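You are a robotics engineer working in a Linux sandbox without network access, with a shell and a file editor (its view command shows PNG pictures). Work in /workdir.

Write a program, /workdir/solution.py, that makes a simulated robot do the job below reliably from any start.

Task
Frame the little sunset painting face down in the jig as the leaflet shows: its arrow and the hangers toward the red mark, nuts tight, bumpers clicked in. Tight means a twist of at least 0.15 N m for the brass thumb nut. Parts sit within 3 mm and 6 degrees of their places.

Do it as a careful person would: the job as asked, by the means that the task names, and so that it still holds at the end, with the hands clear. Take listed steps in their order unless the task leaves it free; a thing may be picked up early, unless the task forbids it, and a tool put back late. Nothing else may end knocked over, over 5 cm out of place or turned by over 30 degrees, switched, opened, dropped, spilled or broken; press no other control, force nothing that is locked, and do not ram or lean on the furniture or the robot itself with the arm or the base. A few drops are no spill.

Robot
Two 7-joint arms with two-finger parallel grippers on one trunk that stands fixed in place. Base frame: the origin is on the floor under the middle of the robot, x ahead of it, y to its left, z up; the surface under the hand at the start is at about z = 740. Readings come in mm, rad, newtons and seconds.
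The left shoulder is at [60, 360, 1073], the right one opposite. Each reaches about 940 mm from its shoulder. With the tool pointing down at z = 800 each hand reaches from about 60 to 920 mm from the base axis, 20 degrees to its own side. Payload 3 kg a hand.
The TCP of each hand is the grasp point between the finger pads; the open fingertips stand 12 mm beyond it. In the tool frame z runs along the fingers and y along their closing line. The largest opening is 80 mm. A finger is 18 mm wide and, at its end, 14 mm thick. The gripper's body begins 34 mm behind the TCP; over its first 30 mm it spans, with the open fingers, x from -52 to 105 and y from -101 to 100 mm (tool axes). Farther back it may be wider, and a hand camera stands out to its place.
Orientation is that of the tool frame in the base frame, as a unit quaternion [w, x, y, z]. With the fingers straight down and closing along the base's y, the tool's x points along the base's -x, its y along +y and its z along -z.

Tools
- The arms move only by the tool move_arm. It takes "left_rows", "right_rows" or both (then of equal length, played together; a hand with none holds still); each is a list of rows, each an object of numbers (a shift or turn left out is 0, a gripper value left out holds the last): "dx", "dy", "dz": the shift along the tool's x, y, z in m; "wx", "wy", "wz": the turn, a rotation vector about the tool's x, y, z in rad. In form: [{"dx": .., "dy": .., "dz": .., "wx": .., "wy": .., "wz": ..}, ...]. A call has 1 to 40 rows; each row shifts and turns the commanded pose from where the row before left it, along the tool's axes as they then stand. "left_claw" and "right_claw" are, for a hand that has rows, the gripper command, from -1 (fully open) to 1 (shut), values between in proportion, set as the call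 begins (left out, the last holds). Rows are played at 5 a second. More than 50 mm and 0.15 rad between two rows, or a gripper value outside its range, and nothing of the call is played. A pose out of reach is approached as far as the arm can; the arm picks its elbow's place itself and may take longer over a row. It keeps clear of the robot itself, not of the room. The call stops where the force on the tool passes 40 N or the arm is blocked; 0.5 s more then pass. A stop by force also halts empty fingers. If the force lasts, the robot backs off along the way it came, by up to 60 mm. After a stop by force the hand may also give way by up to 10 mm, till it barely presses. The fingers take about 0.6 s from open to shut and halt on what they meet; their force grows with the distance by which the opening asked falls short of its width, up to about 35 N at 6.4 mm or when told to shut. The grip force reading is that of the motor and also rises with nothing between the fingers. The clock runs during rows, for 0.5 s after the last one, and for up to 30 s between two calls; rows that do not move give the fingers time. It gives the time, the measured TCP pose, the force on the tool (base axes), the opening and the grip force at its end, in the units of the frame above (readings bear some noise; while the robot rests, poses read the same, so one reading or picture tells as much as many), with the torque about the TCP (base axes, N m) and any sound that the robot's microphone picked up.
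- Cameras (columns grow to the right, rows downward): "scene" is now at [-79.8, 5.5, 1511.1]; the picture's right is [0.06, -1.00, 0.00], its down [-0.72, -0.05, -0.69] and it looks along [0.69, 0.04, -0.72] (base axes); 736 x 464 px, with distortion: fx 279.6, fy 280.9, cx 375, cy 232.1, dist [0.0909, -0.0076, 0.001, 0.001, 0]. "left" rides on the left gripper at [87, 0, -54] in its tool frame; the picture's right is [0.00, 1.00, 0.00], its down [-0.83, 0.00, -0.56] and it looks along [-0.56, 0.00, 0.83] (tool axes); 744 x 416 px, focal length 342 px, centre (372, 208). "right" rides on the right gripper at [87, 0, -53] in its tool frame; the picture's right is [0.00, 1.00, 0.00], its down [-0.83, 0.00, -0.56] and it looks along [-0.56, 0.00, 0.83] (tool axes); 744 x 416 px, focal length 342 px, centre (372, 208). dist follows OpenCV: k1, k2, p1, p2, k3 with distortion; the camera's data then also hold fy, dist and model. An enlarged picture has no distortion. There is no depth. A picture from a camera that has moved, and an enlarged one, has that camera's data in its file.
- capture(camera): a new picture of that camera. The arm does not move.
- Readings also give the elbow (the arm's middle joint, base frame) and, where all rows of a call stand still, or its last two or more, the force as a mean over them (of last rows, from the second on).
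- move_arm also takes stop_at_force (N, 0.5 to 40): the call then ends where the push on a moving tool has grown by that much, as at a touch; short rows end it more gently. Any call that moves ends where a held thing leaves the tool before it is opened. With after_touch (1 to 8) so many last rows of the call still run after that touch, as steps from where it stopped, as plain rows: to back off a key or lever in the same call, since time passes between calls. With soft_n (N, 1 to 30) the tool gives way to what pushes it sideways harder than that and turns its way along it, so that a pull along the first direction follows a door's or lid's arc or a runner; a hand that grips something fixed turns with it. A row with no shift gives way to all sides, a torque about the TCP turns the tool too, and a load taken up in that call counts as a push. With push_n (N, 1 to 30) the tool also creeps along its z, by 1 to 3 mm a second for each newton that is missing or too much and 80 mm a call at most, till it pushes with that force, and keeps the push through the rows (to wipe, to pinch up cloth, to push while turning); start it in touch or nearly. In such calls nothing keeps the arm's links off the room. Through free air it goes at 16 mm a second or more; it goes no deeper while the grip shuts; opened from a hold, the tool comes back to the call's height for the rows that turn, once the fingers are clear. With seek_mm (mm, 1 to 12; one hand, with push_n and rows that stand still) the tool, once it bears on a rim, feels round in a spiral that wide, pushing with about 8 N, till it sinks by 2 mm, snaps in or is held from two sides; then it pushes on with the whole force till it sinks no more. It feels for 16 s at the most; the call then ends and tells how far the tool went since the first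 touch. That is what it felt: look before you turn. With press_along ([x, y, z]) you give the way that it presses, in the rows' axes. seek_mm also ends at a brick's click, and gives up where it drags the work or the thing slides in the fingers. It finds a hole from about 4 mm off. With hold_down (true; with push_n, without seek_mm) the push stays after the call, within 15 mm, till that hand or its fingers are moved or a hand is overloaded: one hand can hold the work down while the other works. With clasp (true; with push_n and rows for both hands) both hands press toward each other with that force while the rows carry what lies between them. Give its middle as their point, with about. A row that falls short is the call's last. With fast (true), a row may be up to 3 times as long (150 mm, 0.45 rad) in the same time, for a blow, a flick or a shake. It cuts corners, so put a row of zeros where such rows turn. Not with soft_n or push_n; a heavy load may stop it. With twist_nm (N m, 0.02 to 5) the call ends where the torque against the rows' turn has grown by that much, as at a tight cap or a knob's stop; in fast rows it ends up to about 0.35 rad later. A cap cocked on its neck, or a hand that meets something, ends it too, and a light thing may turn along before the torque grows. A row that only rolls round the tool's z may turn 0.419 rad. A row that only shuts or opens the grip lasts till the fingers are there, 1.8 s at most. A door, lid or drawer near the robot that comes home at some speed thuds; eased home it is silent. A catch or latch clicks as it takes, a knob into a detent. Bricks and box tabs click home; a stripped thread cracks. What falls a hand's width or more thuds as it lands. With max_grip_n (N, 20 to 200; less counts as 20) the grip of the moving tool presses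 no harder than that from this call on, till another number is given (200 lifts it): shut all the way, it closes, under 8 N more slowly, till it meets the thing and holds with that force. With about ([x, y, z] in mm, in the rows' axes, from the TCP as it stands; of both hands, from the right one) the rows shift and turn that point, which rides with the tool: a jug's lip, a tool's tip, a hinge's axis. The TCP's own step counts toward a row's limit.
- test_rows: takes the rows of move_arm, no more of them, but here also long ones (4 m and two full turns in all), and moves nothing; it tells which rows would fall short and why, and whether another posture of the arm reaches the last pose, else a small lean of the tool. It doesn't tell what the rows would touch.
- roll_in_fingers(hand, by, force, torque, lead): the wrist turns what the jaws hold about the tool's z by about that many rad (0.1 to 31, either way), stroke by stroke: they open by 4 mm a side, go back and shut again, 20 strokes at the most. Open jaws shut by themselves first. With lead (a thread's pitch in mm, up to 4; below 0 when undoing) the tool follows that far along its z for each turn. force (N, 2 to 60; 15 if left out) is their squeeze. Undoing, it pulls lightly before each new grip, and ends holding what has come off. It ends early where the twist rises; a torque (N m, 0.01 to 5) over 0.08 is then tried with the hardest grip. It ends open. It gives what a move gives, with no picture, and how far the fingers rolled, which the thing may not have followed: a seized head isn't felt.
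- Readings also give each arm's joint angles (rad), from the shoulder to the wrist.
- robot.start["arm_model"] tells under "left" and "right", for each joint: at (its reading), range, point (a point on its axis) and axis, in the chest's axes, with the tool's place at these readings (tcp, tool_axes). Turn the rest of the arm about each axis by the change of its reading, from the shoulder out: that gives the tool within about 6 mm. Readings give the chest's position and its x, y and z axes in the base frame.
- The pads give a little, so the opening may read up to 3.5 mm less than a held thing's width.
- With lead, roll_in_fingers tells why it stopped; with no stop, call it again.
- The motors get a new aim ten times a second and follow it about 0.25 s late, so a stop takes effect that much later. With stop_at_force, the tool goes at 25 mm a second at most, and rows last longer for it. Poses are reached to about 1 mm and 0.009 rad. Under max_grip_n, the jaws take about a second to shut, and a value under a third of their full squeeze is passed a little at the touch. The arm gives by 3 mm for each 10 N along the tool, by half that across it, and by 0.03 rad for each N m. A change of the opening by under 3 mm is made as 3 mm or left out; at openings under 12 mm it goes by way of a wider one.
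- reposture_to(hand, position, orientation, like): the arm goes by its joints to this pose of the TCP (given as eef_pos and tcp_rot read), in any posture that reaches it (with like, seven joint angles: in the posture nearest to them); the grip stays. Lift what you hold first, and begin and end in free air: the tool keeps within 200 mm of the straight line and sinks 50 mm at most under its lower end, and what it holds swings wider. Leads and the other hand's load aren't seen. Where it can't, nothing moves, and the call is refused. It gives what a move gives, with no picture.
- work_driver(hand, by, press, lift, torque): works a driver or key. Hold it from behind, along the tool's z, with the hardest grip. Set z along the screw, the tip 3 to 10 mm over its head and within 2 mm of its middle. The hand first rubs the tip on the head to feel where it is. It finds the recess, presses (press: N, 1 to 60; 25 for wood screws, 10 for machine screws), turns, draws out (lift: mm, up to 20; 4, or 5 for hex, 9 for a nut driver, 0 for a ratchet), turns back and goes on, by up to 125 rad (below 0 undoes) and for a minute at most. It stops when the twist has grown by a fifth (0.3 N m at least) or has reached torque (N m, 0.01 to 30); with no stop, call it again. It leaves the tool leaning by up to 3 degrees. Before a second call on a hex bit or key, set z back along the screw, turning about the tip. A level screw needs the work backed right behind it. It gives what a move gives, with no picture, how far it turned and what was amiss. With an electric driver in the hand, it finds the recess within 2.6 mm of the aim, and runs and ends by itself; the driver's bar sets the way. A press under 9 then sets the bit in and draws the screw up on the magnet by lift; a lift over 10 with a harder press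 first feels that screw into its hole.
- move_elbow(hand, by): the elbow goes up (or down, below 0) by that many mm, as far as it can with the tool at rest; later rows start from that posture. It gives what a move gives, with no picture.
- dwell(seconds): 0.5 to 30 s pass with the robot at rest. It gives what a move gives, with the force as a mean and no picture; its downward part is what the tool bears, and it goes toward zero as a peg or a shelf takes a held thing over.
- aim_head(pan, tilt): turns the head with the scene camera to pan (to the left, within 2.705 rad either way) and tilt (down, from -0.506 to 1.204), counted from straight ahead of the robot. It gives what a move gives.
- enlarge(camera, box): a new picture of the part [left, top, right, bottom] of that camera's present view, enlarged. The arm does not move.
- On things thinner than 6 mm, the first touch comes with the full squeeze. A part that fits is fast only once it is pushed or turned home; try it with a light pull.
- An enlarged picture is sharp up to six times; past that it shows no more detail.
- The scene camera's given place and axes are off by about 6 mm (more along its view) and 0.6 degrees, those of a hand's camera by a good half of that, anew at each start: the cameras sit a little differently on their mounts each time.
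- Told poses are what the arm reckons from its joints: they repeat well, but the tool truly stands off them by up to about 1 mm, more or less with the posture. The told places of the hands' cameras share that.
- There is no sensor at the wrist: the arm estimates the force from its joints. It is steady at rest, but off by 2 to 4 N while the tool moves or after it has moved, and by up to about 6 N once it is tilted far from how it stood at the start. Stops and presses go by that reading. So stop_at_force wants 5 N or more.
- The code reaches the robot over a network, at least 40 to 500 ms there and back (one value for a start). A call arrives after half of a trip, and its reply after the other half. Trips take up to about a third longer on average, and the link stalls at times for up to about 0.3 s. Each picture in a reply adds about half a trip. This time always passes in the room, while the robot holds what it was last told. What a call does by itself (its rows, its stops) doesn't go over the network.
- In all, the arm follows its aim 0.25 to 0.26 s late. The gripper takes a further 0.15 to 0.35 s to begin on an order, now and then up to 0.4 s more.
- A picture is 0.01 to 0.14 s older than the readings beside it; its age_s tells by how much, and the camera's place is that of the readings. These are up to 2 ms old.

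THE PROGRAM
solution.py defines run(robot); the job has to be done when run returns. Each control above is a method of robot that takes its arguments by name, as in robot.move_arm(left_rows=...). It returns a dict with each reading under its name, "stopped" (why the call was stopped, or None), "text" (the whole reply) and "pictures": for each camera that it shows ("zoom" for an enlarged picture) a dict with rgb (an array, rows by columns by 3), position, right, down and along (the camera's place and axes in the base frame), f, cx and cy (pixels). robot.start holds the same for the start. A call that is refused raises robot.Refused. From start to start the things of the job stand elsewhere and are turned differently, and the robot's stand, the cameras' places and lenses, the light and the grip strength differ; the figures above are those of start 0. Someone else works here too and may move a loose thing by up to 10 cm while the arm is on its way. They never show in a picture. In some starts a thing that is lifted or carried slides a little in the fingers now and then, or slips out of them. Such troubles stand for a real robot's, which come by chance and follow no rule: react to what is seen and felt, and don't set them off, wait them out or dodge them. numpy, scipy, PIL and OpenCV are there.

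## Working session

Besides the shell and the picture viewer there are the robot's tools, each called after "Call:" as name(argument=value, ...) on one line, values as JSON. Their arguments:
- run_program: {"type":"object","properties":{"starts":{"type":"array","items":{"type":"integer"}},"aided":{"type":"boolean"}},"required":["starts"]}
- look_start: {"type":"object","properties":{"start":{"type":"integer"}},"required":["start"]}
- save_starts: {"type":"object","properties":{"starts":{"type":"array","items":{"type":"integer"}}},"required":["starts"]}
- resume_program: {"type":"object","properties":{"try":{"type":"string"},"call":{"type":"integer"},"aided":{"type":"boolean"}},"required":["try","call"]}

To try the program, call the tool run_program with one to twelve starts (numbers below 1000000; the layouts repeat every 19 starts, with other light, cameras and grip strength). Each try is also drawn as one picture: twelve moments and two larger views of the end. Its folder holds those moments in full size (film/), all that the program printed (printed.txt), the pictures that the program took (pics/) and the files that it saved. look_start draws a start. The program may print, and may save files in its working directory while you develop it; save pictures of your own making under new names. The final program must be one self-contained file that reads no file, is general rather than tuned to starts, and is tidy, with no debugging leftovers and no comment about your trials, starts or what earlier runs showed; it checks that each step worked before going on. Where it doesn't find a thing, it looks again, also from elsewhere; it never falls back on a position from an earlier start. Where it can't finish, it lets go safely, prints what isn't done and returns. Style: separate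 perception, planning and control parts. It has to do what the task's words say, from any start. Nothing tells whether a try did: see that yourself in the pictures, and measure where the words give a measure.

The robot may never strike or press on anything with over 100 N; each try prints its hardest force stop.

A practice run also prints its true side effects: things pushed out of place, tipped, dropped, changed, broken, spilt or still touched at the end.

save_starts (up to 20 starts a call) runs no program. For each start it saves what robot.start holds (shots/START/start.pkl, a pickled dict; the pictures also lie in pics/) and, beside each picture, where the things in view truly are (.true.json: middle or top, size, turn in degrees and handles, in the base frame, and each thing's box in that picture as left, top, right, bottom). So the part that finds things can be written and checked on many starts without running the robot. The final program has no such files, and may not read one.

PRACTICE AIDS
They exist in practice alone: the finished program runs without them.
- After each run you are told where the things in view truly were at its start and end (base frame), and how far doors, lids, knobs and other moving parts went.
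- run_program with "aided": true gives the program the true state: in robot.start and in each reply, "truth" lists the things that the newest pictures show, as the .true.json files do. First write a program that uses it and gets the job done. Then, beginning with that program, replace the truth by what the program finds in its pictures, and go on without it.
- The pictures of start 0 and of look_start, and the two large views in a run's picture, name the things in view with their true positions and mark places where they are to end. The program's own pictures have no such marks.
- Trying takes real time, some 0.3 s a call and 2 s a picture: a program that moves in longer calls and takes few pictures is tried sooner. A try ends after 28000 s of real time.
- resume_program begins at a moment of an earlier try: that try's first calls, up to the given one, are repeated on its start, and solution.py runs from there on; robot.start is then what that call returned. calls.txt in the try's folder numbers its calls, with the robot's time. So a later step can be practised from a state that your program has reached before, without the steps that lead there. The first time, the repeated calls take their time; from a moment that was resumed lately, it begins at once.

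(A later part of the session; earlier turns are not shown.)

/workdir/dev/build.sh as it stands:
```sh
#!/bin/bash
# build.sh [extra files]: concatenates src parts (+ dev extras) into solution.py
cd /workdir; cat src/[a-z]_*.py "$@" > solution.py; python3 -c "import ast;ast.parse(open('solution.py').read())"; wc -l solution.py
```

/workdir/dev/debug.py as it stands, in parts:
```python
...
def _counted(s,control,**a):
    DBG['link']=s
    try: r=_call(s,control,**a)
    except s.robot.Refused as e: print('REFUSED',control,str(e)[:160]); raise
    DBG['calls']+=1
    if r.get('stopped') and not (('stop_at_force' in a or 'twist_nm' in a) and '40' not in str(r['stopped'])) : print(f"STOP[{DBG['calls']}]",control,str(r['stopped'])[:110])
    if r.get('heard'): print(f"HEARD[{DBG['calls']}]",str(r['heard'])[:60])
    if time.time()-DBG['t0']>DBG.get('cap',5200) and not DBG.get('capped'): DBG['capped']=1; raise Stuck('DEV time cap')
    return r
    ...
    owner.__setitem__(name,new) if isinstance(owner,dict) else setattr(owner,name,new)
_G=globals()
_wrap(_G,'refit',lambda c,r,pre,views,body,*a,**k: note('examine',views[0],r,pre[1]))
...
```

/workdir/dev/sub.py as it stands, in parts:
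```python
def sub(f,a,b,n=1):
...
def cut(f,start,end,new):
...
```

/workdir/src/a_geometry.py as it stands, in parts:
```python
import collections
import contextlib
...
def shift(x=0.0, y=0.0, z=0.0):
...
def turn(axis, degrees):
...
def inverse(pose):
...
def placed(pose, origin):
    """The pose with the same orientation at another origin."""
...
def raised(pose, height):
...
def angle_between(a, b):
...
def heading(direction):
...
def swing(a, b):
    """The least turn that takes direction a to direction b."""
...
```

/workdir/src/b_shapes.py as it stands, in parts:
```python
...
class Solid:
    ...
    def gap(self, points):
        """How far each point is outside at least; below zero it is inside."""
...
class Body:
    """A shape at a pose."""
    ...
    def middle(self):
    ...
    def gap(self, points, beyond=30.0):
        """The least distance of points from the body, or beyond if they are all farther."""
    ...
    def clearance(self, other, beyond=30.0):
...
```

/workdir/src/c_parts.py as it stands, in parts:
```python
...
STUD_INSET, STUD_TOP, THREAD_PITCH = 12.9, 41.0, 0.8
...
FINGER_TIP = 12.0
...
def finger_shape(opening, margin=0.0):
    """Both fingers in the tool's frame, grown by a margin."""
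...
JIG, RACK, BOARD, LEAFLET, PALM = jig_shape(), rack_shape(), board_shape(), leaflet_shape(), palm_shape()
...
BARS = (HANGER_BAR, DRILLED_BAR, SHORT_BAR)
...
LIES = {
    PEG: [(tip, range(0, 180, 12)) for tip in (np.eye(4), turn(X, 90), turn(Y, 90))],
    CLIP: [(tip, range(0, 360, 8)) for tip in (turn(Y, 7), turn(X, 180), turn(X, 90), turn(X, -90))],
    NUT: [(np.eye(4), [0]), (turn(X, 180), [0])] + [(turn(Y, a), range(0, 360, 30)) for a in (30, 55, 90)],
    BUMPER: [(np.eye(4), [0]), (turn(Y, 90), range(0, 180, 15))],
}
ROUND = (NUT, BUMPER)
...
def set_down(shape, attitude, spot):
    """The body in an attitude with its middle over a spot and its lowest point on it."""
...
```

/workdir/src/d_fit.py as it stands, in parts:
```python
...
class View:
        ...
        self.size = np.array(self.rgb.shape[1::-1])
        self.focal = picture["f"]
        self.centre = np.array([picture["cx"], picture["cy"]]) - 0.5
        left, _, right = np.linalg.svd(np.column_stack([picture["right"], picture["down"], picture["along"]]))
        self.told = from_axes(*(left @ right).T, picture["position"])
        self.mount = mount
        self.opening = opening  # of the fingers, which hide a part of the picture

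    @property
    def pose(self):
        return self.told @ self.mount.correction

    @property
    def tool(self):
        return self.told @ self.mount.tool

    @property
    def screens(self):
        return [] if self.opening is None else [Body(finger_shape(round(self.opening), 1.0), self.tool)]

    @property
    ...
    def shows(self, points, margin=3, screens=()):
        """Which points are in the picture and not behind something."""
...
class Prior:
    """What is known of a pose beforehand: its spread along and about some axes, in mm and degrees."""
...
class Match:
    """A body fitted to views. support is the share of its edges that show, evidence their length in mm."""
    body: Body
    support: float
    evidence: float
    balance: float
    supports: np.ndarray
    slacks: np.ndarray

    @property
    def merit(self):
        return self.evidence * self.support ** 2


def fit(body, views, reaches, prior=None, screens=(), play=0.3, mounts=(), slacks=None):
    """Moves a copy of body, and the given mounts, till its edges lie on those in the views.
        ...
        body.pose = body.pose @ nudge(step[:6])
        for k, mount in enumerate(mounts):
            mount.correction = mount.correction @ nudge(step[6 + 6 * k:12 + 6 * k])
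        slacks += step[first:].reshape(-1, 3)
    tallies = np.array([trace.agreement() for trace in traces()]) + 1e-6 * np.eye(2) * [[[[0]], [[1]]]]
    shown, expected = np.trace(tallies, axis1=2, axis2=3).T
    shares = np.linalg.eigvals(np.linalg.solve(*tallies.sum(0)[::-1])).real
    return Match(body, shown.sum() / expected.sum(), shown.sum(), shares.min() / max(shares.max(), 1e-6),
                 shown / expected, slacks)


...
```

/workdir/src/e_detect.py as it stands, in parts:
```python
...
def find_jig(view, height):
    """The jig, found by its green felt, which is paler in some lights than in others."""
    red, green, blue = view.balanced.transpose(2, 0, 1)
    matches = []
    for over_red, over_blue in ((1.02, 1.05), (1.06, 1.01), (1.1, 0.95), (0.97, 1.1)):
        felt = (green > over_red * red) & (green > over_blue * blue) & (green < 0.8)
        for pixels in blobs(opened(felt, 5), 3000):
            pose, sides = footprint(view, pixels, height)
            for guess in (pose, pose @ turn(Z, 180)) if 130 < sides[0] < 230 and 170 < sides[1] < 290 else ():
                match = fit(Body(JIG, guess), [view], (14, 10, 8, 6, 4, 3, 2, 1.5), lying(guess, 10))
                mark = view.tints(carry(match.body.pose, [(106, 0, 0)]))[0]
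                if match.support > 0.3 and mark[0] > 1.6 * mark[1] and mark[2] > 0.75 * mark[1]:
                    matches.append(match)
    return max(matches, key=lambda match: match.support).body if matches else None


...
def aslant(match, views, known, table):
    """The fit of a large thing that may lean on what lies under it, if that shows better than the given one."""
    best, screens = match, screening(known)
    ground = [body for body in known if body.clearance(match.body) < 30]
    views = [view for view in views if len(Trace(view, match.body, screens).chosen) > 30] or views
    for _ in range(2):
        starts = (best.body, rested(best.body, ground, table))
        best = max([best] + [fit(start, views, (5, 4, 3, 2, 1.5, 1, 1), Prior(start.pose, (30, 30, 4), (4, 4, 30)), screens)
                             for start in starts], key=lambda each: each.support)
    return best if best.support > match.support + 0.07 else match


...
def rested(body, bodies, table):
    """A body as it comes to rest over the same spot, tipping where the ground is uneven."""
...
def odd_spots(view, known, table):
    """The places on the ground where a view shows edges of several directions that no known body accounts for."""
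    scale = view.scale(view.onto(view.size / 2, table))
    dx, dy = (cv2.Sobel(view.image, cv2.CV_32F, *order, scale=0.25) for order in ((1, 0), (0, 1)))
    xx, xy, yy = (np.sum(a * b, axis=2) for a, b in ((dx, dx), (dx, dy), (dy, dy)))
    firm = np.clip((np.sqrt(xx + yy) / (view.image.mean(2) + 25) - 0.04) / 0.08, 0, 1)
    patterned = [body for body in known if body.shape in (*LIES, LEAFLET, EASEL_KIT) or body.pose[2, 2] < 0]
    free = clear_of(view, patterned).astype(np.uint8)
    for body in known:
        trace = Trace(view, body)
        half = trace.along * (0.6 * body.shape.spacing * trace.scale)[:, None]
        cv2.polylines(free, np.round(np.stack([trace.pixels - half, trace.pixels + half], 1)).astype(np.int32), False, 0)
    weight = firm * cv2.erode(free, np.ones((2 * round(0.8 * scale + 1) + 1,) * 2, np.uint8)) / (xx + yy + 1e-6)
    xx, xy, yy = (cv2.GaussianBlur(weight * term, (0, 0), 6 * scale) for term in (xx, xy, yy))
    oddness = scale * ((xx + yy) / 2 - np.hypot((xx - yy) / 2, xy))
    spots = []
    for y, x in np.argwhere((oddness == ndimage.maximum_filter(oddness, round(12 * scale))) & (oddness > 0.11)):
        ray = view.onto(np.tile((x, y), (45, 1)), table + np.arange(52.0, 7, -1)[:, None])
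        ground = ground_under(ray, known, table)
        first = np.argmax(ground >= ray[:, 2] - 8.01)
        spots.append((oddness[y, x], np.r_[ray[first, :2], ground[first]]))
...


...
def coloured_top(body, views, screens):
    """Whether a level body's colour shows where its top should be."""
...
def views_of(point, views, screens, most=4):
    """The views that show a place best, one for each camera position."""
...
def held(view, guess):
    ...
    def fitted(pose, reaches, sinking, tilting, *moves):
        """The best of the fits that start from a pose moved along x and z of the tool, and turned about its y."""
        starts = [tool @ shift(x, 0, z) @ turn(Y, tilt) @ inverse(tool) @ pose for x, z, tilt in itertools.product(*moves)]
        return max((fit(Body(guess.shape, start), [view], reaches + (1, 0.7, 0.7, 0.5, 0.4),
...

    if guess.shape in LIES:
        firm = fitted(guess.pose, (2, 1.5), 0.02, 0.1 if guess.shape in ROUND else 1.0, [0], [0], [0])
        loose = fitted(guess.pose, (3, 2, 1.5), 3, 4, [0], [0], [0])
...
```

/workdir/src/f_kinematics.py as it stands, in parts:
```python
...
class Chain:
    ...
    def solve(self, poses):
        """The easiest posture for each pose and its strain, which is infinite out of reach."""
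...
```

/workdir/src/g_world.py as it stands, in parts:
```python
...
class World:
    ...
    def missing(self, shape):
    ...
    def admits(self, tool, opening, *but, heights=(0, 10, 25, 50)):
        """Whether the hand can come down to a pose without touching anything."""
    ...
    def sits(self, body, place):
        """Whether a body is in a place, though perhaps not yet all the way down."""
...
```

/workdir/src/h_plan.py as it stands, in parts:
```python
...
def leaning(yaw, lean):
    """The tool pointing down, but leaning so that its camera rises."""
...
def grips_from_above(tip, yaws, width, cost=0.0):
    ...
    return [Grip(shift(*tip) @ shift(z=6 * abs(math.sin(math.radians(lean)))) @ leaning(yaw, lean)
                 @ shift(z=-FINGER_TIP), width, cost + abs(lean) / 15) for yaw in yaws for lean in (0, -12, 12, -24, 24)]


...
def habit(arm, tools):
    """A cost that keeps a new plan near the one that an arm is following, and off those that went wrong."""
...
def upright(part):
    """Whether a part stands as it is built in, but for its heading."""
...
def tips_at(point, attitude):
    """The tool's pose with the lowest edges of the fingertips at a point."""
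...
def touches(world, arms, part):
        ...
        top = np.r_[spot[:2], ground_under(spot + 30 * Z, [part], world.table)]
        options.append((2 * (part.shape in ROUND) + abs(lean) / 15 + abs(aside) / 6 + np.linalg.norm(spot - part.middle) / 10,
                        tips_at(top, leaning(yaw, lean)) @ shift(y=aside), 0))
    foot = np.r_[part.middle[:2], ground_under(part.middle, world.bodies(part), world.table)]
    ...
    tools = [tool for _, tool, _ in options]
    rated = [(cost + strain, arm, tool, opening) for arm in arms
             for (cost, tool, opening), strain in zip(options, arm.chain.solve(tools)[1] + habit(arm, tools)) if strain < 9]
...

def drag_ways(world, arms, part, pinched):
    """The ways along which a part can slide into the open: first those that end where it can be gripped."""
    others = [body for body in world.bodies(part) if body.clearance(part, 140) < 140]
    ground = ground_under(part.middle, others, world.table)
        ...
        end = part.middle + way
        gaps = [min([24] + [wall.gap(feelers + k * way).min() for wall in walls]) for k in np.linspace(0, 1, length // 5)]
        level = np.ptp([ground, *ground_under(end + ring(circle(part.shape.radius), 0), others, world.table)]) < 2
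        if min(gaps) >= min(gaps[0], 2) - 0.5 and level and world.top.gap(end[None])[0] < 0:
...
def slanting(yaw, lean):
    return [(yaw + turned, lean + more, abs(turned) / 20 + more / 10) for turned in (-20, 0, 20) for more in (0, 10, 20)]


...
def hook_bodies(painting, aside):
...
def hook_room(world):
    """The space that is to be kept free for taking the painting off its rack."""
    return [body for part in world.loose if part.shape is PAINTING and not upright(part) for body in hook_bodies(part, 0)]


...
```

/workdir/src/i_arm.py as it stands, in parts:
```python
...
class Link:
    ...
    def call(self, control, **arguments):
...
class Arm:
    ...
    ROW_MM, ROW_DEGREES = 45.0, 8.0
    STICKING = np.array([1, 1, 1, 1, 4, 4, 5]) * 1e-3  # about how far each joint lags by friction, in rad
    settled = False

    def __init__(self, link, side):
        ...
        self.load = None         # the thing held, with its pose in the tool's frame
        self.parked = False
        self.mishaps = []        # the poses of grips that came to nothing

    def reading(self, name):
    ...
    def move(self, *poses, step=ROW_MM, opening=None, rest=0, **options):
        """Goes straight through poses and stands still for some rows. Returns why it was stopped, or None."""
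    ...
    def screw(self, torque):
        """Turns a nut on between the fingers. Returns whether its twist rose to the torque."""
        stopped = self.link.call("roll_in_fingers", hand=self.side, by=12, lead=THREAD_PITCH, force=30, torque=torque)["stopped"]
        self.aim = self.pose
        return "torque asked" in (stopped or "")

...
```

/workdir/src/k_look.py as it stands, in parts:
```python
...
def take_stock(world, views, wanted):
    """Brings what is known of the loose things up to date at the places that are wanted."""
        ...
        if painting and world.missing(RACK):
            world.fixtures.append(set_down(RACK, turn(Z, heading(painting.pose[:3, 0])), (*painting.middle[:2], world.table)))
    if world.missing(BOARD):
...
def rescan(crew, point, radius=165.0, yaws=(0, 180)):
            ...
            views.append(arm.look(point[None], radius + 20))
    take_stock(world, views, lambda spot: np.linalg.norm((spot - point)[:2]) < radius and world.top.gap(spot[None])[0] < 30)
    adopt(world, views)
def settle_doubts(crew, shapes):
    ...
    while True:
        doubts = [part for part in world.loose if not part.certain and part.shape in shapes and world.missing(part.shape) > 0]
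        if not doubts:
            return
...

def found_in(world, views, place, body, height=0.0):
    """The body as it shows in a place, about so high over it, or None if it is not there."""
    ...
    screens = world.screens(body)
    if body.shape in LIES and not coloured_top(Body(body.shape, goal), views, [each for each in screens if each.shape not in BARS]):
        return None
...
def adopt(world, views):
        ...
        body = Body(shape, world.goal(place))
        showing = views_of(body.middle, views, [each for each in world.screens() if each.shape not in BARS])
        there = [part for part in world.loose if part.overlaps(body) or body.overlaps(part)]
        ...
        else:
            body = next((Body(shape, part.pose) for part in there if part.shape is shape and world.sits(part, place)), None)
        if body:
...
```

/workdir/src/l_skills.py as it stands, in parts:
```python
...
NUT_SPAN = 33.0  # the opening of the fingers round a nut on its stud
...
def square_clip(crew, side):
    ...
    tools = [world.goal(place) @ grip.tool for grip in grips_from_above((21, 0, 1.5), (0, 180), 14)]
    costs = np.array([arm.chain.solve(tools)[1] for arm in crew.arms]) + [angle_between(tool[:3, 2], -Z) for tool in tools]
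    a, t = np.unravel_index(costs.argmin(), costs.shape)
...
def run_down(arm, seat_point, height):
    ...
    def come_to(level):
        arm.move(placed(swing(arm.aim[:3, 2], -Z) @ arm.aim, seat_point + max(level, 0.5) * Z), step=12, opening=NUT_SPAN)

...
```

```bash
cd /workdir; cat > /tmp/e3.py <<'E'
exec(open('/workdir/dev/sub.py').read())
sub('a_geometry.py','import collections','''"""Frames the little sunset painting face down in the jig, as the leaflet shows.

The program knows the shapes of the kit, and finds each thing by fitting its edges to the pictures of the hand
cameras. It then goes through the leaflet: bars, pegs, painting, clips, nuts, bumpers. Each part is looked at
before it is taken, in the fingers, and in its place. After a setback it looks again and goes on from what it finds.

The parts of this file: geometry and shapes, perception, planning, control, and the job itself.
"""

import collections''')
sub('d_fit.py','''    supports: np.ndarray
    slacks: np.ndarray
''','''    supports: np.ndarray
''')
sub('d_fit.py','shown / expected, slacks)','shown / expected)')
sub('d_fit.py','''    """A body fitted to views. support is the share of its edges that show, evidence their length in mm."""''',
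'''    """A body fitted to views. support is the share of its edges that show, evidence their length in mm,
    balance how evenly they show in all directions, and supports the share in each view."""''')
sub('e_detect.py','''        starts = (best.body, rested(best.body, ground, table))
        best = max([best] + [fit(start, views, (5, 4, 3, 2, 1.5, 1, 1), Prior(start.pose, (30, 30, 4), (4, 4, 30)), screens)
                             for start in starts], key=lambda each: each.support)''','''        fits = [fit(start, views, (5, 4, 3, 2, 1.5, 1, 1), Prior(start.pose, (30, 30, 4), (4, 4, 30)), screens)
                for start in (best.body, rested(best.body, ground, table))]
        best = max(best, *fits, key=lambda each: each.support)''')
sub('e_detect.py','''        cv2.polylines(free, np.round(np.stack([trace.pixels - half, trace.pixels + half], 1)).astype(np.int32), False, 0)''',
'''        dashes = np.stack([trace.pixels - half, trace.pixels + half], 1)
        cv2.polylines(free, np.round(dashes).astype(np.int32), False, 0)''')
cut('e_detect.py','        starts = [tool @ shift(x, 0, z)','\n    if guess.shape in LIES:','''        matches = []
        for x, z, tilt in itertools.product(*moves):
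            start = tool @ shift(x, 0, z) @ turn(Y, tilt) @ inverse(tool) @ pose
            prior = Prior(start, (2, 0.1, sinking), (0.1, tilting, 0.5), tool[:3, :3])
            matches.append(fit(Body(guess.shape, start), [view], reaches + (1, 0.7, 0.7, 0.5, 0.4), prior, play=0.01))
        return max(matches, key=lambda match: match.support)
''')
sub('h_plan.py','''                 @ shift(z=-FINGER_TIP), width, cost + abs(lean) / 15) for yaw in yaws for lean in (0, -12, 12, -24, 24)]''',
'''                 @ shift(z=-FINGER_TIP), width, cost + abs(lean) / 15)
            for yaw in yaws for lean in (0, -12, 12, -24, 24)]''')
sub('h_plan.py','''        options.append((2 * (part.shape in ROUND) + abs(lean) / 15 + abs(aside) / 6 + np.linalg.norm(spot - part.middle) / 10,
                        tips_at(top, leaning(yaw, lean)) @ shift(y=aside), 0))''','''        cost = 2 * (part.shape in ROUND) + abs(lean) / 15 + abs(aside) / 6 + np.linalg.norm(spot - part.middle) / 10
        options.append((cost, tips_at(top, leaning(yaw, lean)) @ shift(y=aside), 0))''')
cut('h_plan.py','    rated = [(cost + strain, arm, tool, opening) for arm in arms','\n\ndef drag_ways','''    strains = {arm: arm.chain.solve(tools)[1] + habit(arm, tools) for arm in arms}
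    rated = [(cost + strain, arm, tool, opening) for arm in arms
             for (cost, tool, opening), strain in zip(options, strains[arm]) if strain < 9]
    for _, arm, tool, opening in sorted(rated, key=lambda option: option[0]):
        fingers = Body(finger_shape(round(opening)), tool)
        if fingers.clearance(part) > -2 and world.admits(raised(tool, -1), opening, part):
            yield arm, tool, opening
''')
sub('h_plan.py','''for wall in walls]) for k in np.linspace(0, 1, length // 5)]''','''for wall in walls])
                for k in np.linspace(0, 1, length // 5)]''')
sub('h_plan.py','''abs(turned) / 20 + more / 10) for turned in (-20, 0, 20) for more in (0, 10, 20)]''','''abs(turned) / 20 + more / 10)
            for turned in (-20, 0, 20) for more in (0, 10, 20)]''')
sub('h_plan.py','''and not upright(part) for body in hook_bodies(part, 0)]''','''and not upright(part)
            for body in hook_bodies(part, 0)]''')
sub('i_arm.py','''        stopped = self.link.call("roll_in_fingers", hand=self.side, by=12, lead=THREAD_PITCH, force=30, torque=torque)["stopped"]
        self.aim = self.pose
        return "torque asked" in (stopped or "")''','''        reply = self.link.call("roll_in_fingers", hand=self.side, by=12, lead=THREAD_PITCH, force=30, torque=torque)
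        self.aim = self.pose
        return "torque asked" in (reply["stopped"] or "")''')
sub('i_arm.py','''    @property
    def force(self):
        return self.reading("wrist_force")

''','')
sub('i_arm.py','''  # about how far each joint lags by friction, in rad
    settled = False
''','''  # about how far each joint lags by friction, in rad
''')
sub('i_arm.py','''        self.parked = False
''','''        self.parked = False
        self.settled = False     # whether the gap between aim and pose is known for the present posture
''')
sub('k_look.py','''            world.fixtures.append(set_down(RACK, turn(Z, heading(painting.pose[:3, 0])), (*painting.middle[:2], world.table)))''',
'''            spot = (*painting.middle[:2], world.table)
            world.fixtures.append(set_down(RACK, turn(Z, heading(painting.pose[:3, 0])), spot))''')
sub('k_look.py','''    take_stock(world, views, lambda spot: np.linalg.norm((spot - point)[:2]) < radius and world.top.gap(spot[None])[0] < 30)''',
'''    take_stock(world, views, lambda spot: math.dist(spot[:2], point[:2]) < radius and world.top.gap(spot[None])[0] < 30)''')
sub('k_look.py','''        doubts = [part for part in world.loose if not part.certain and part.shape in shapes and world.missing(part.shape) > 0]''',
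'''        doubts = [part for part in world.loose
                  if not part.certain and part.shape in shapes and world.missing(part.shape) > 0]''')
sub('k_look.py','''    if body.shape in LIES and not coloured_top(Body(body.shape, goal), views, [each for each in screens if each.shape not in BARS]):''',
'''    if body.shape in LIES and not coloured_top(Body(body.shape, goal), views, but_bars(screens)):''')
sub('k_look.py','''views_of(body.middle, views, [each for each in world.screens() if each.shape not in BARS])''','''views_of(body.middle, views, but_bars(world.screens()))''')
sub('k_look.py','''def found_in(''','''def but_bars(screens):
    """The screens that can hide a place, which lies in or on the bars."""
    return [body for body in screens if body.shape not in BARS]


def found_in(''')
sub('k_look.py','''            body = next((Body(shape, part.pose) for part in there if part.shape is shape and world.sits(part, place)), None)''',
'''            right = [part for part in there if part.shape is shape and world.sits(part, place)]
            body = right and Body(shape, right[0].pose)''')
sub('l_skills.py','''    costs = np.array([arm.chain.solve(tools)[1] for arm in crew.arms]) + [angle_between(tool[:3, 2], -Z) for tool in tools]''',
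'''    leans = [angle_between(tool[:3, 2], -Z) for tool in tools]
    costs = np.array([arm.chain.solve(tools)[1] + leans for arm in crew.arms])''')
sub('l_skills.py','''        arm.move(placed(swing(arm.aim[:3, 2], -Z) @ arm.aim, seat_point + max(level, 0.5) * Z), step=12, opening=NUT_SPAN)''',
'''        plumb = swing(arm.aim[:3, 2], -Z) @ arm.aim
        arm.move(placed(plumb, seat_point + max(level, 0.5) * Z), step=12, opening=NUT_SPAN)''')
E
python3 /tmp/e3.py; sed -i 's/^_G=globals()/_G=globals(); Arm.force=property(lambda s: s.reading("wrist_force"))/' dev/debug.py; dev/build.sh; python3 dev/lint.py; cat dev/dry.py | head -70
```

```text
2931 solution.py
undefined []
unused member Arm ROW_MM
unused global run
long fit 35
lines 2932 over120 []
3 blanks []
exec(open('/workdir/dev/off.py').read())
def dry(s):
    crew=restore(f'/workdir/dev/stock/{s}.pkl'); w=crew.world; log=[]; t0=time.time()
    for a in crew.arms: a.mishaps=[]
    for sh in LIES:
        for p in sorted([p for p in w.loose if p.shape is sh and p.certain],key=lambda p:-p.support)[KIT[sh]:]: p.support=0.5
    for p in w.loose:
        if p.shape in LIES and p.certain and p.views: p.pose=grounded(Match(p,p.support,1,1,np.array([p.support]),None),p.views,w.bodies(p),w.table).body.pose
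    w.span_table()
    def co(crew,plan):
        p=plan.part
        if isinstance(plan,Drag):
            log.append(f"<DRAG {NAMES[p.shape]} {plan.way[:2].round()} {plan.arm.side[0]} lean{angle_between(plan.tool[:3,2],-Z):.0f} o{plan.opening:.0f}>"); b=Body(p.shape,shift(*plan.way)@p.pose); p.pose=laid_flat(b,ground_under(b.middle,w.bodies(p),w.table)).pose; return
        if plan.place: w.loose.remove(p); w.built[plan.place]=Body(p.shape,plan.goal); w.fast.add(plan.place); log.append(NAMES[p.shape][0]+plan.arm.side[0])
        else:
            b=Body(p.shape,plan.goal); log.append(f"<{NAMES[p.shape]}{stance(p)[1]}.{stance(p)[2]:.0f}{plan.arm.side[0]}>"); p.pose=laid_flat(b,ground_under(b.middle,w.bodies(p),w.table)).pose
        if plan.place and p.shape in PROUD:
            b=w.built[plan.place]; plan_upright(w,crew.arms,b.middle+(b.shape.high[2]+FINGER_TIP)*Z if p.shape is not NUT else b.pose[:3,3]+15.5*Z,33 if p.shape is NUT else 0,b)
    def fp(crew,painting):
        hook=plan_hook(w,crew.arms,painting)
        if hook is None: raise Setback('no hook')
        if hook[2]: return co(crew,plan_for(w,crew.arms,hook[2]))
        w.loose.remove(painting); w.built['painting',0]=Body(PAINTING,w.goal(('painting',0))); log.append(f'PAINT{hook[0].side[0]}{hook[1]}')
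    globals().update(carry_out=co,lift_painting=fp,search=lambda *a:False); DBG['sb']=0
    try:
        for _ in range(60):
            if not advance(crew): break
        else: log.append('LOOP')
    except (Setback,Stuck) as e: log.append(f'FAIL {e} {getattr(e,"point",None)}')
    print(s,f"{time.time()-t0:.0f}s",' '.join(log),flush=True)
for s in map(int,sys.argv[1:]): dry(s)
```

```bash
cd /workdir; sed -i "s/np.array(\[p.support\]),None)/np.array([p.support]))/" dev/dry.py; sed -i "s/DBG.get('cap',5200)/DBG.get('cap',9000)/" dev/debug.py; timeout 500 python3 dev/dry.py 9 13; dev/build.sh dev/debug.py
```

```text
9 24s <clip0.0l> hl dl sl sl pr pr pl <peg0.0r> pl PAINTr0 cl cl <clip0.0l> cl <clip0.0l> cl nl nl nr nl <bumper1.0l> <bumper1.0l> bl <DRAG bumper [-34.   9.] r lean36 o31> <DRAG bumper [-21. -77.] r lean24 o29> <bumper1.0r> <bumper1.0r> br
13 14s <clip0.0l> <clip0.0l> hl dl sl sl pr pl pl <DRAG peg [ 30. -18.] r lean0 o0> pr PAINTr-15 cr cl cl cl nr nr nl <nut1.37r> nl <bumper1.1r> <bumper1.0r> br <bumper1.0r> bl
3035 solution.py
```

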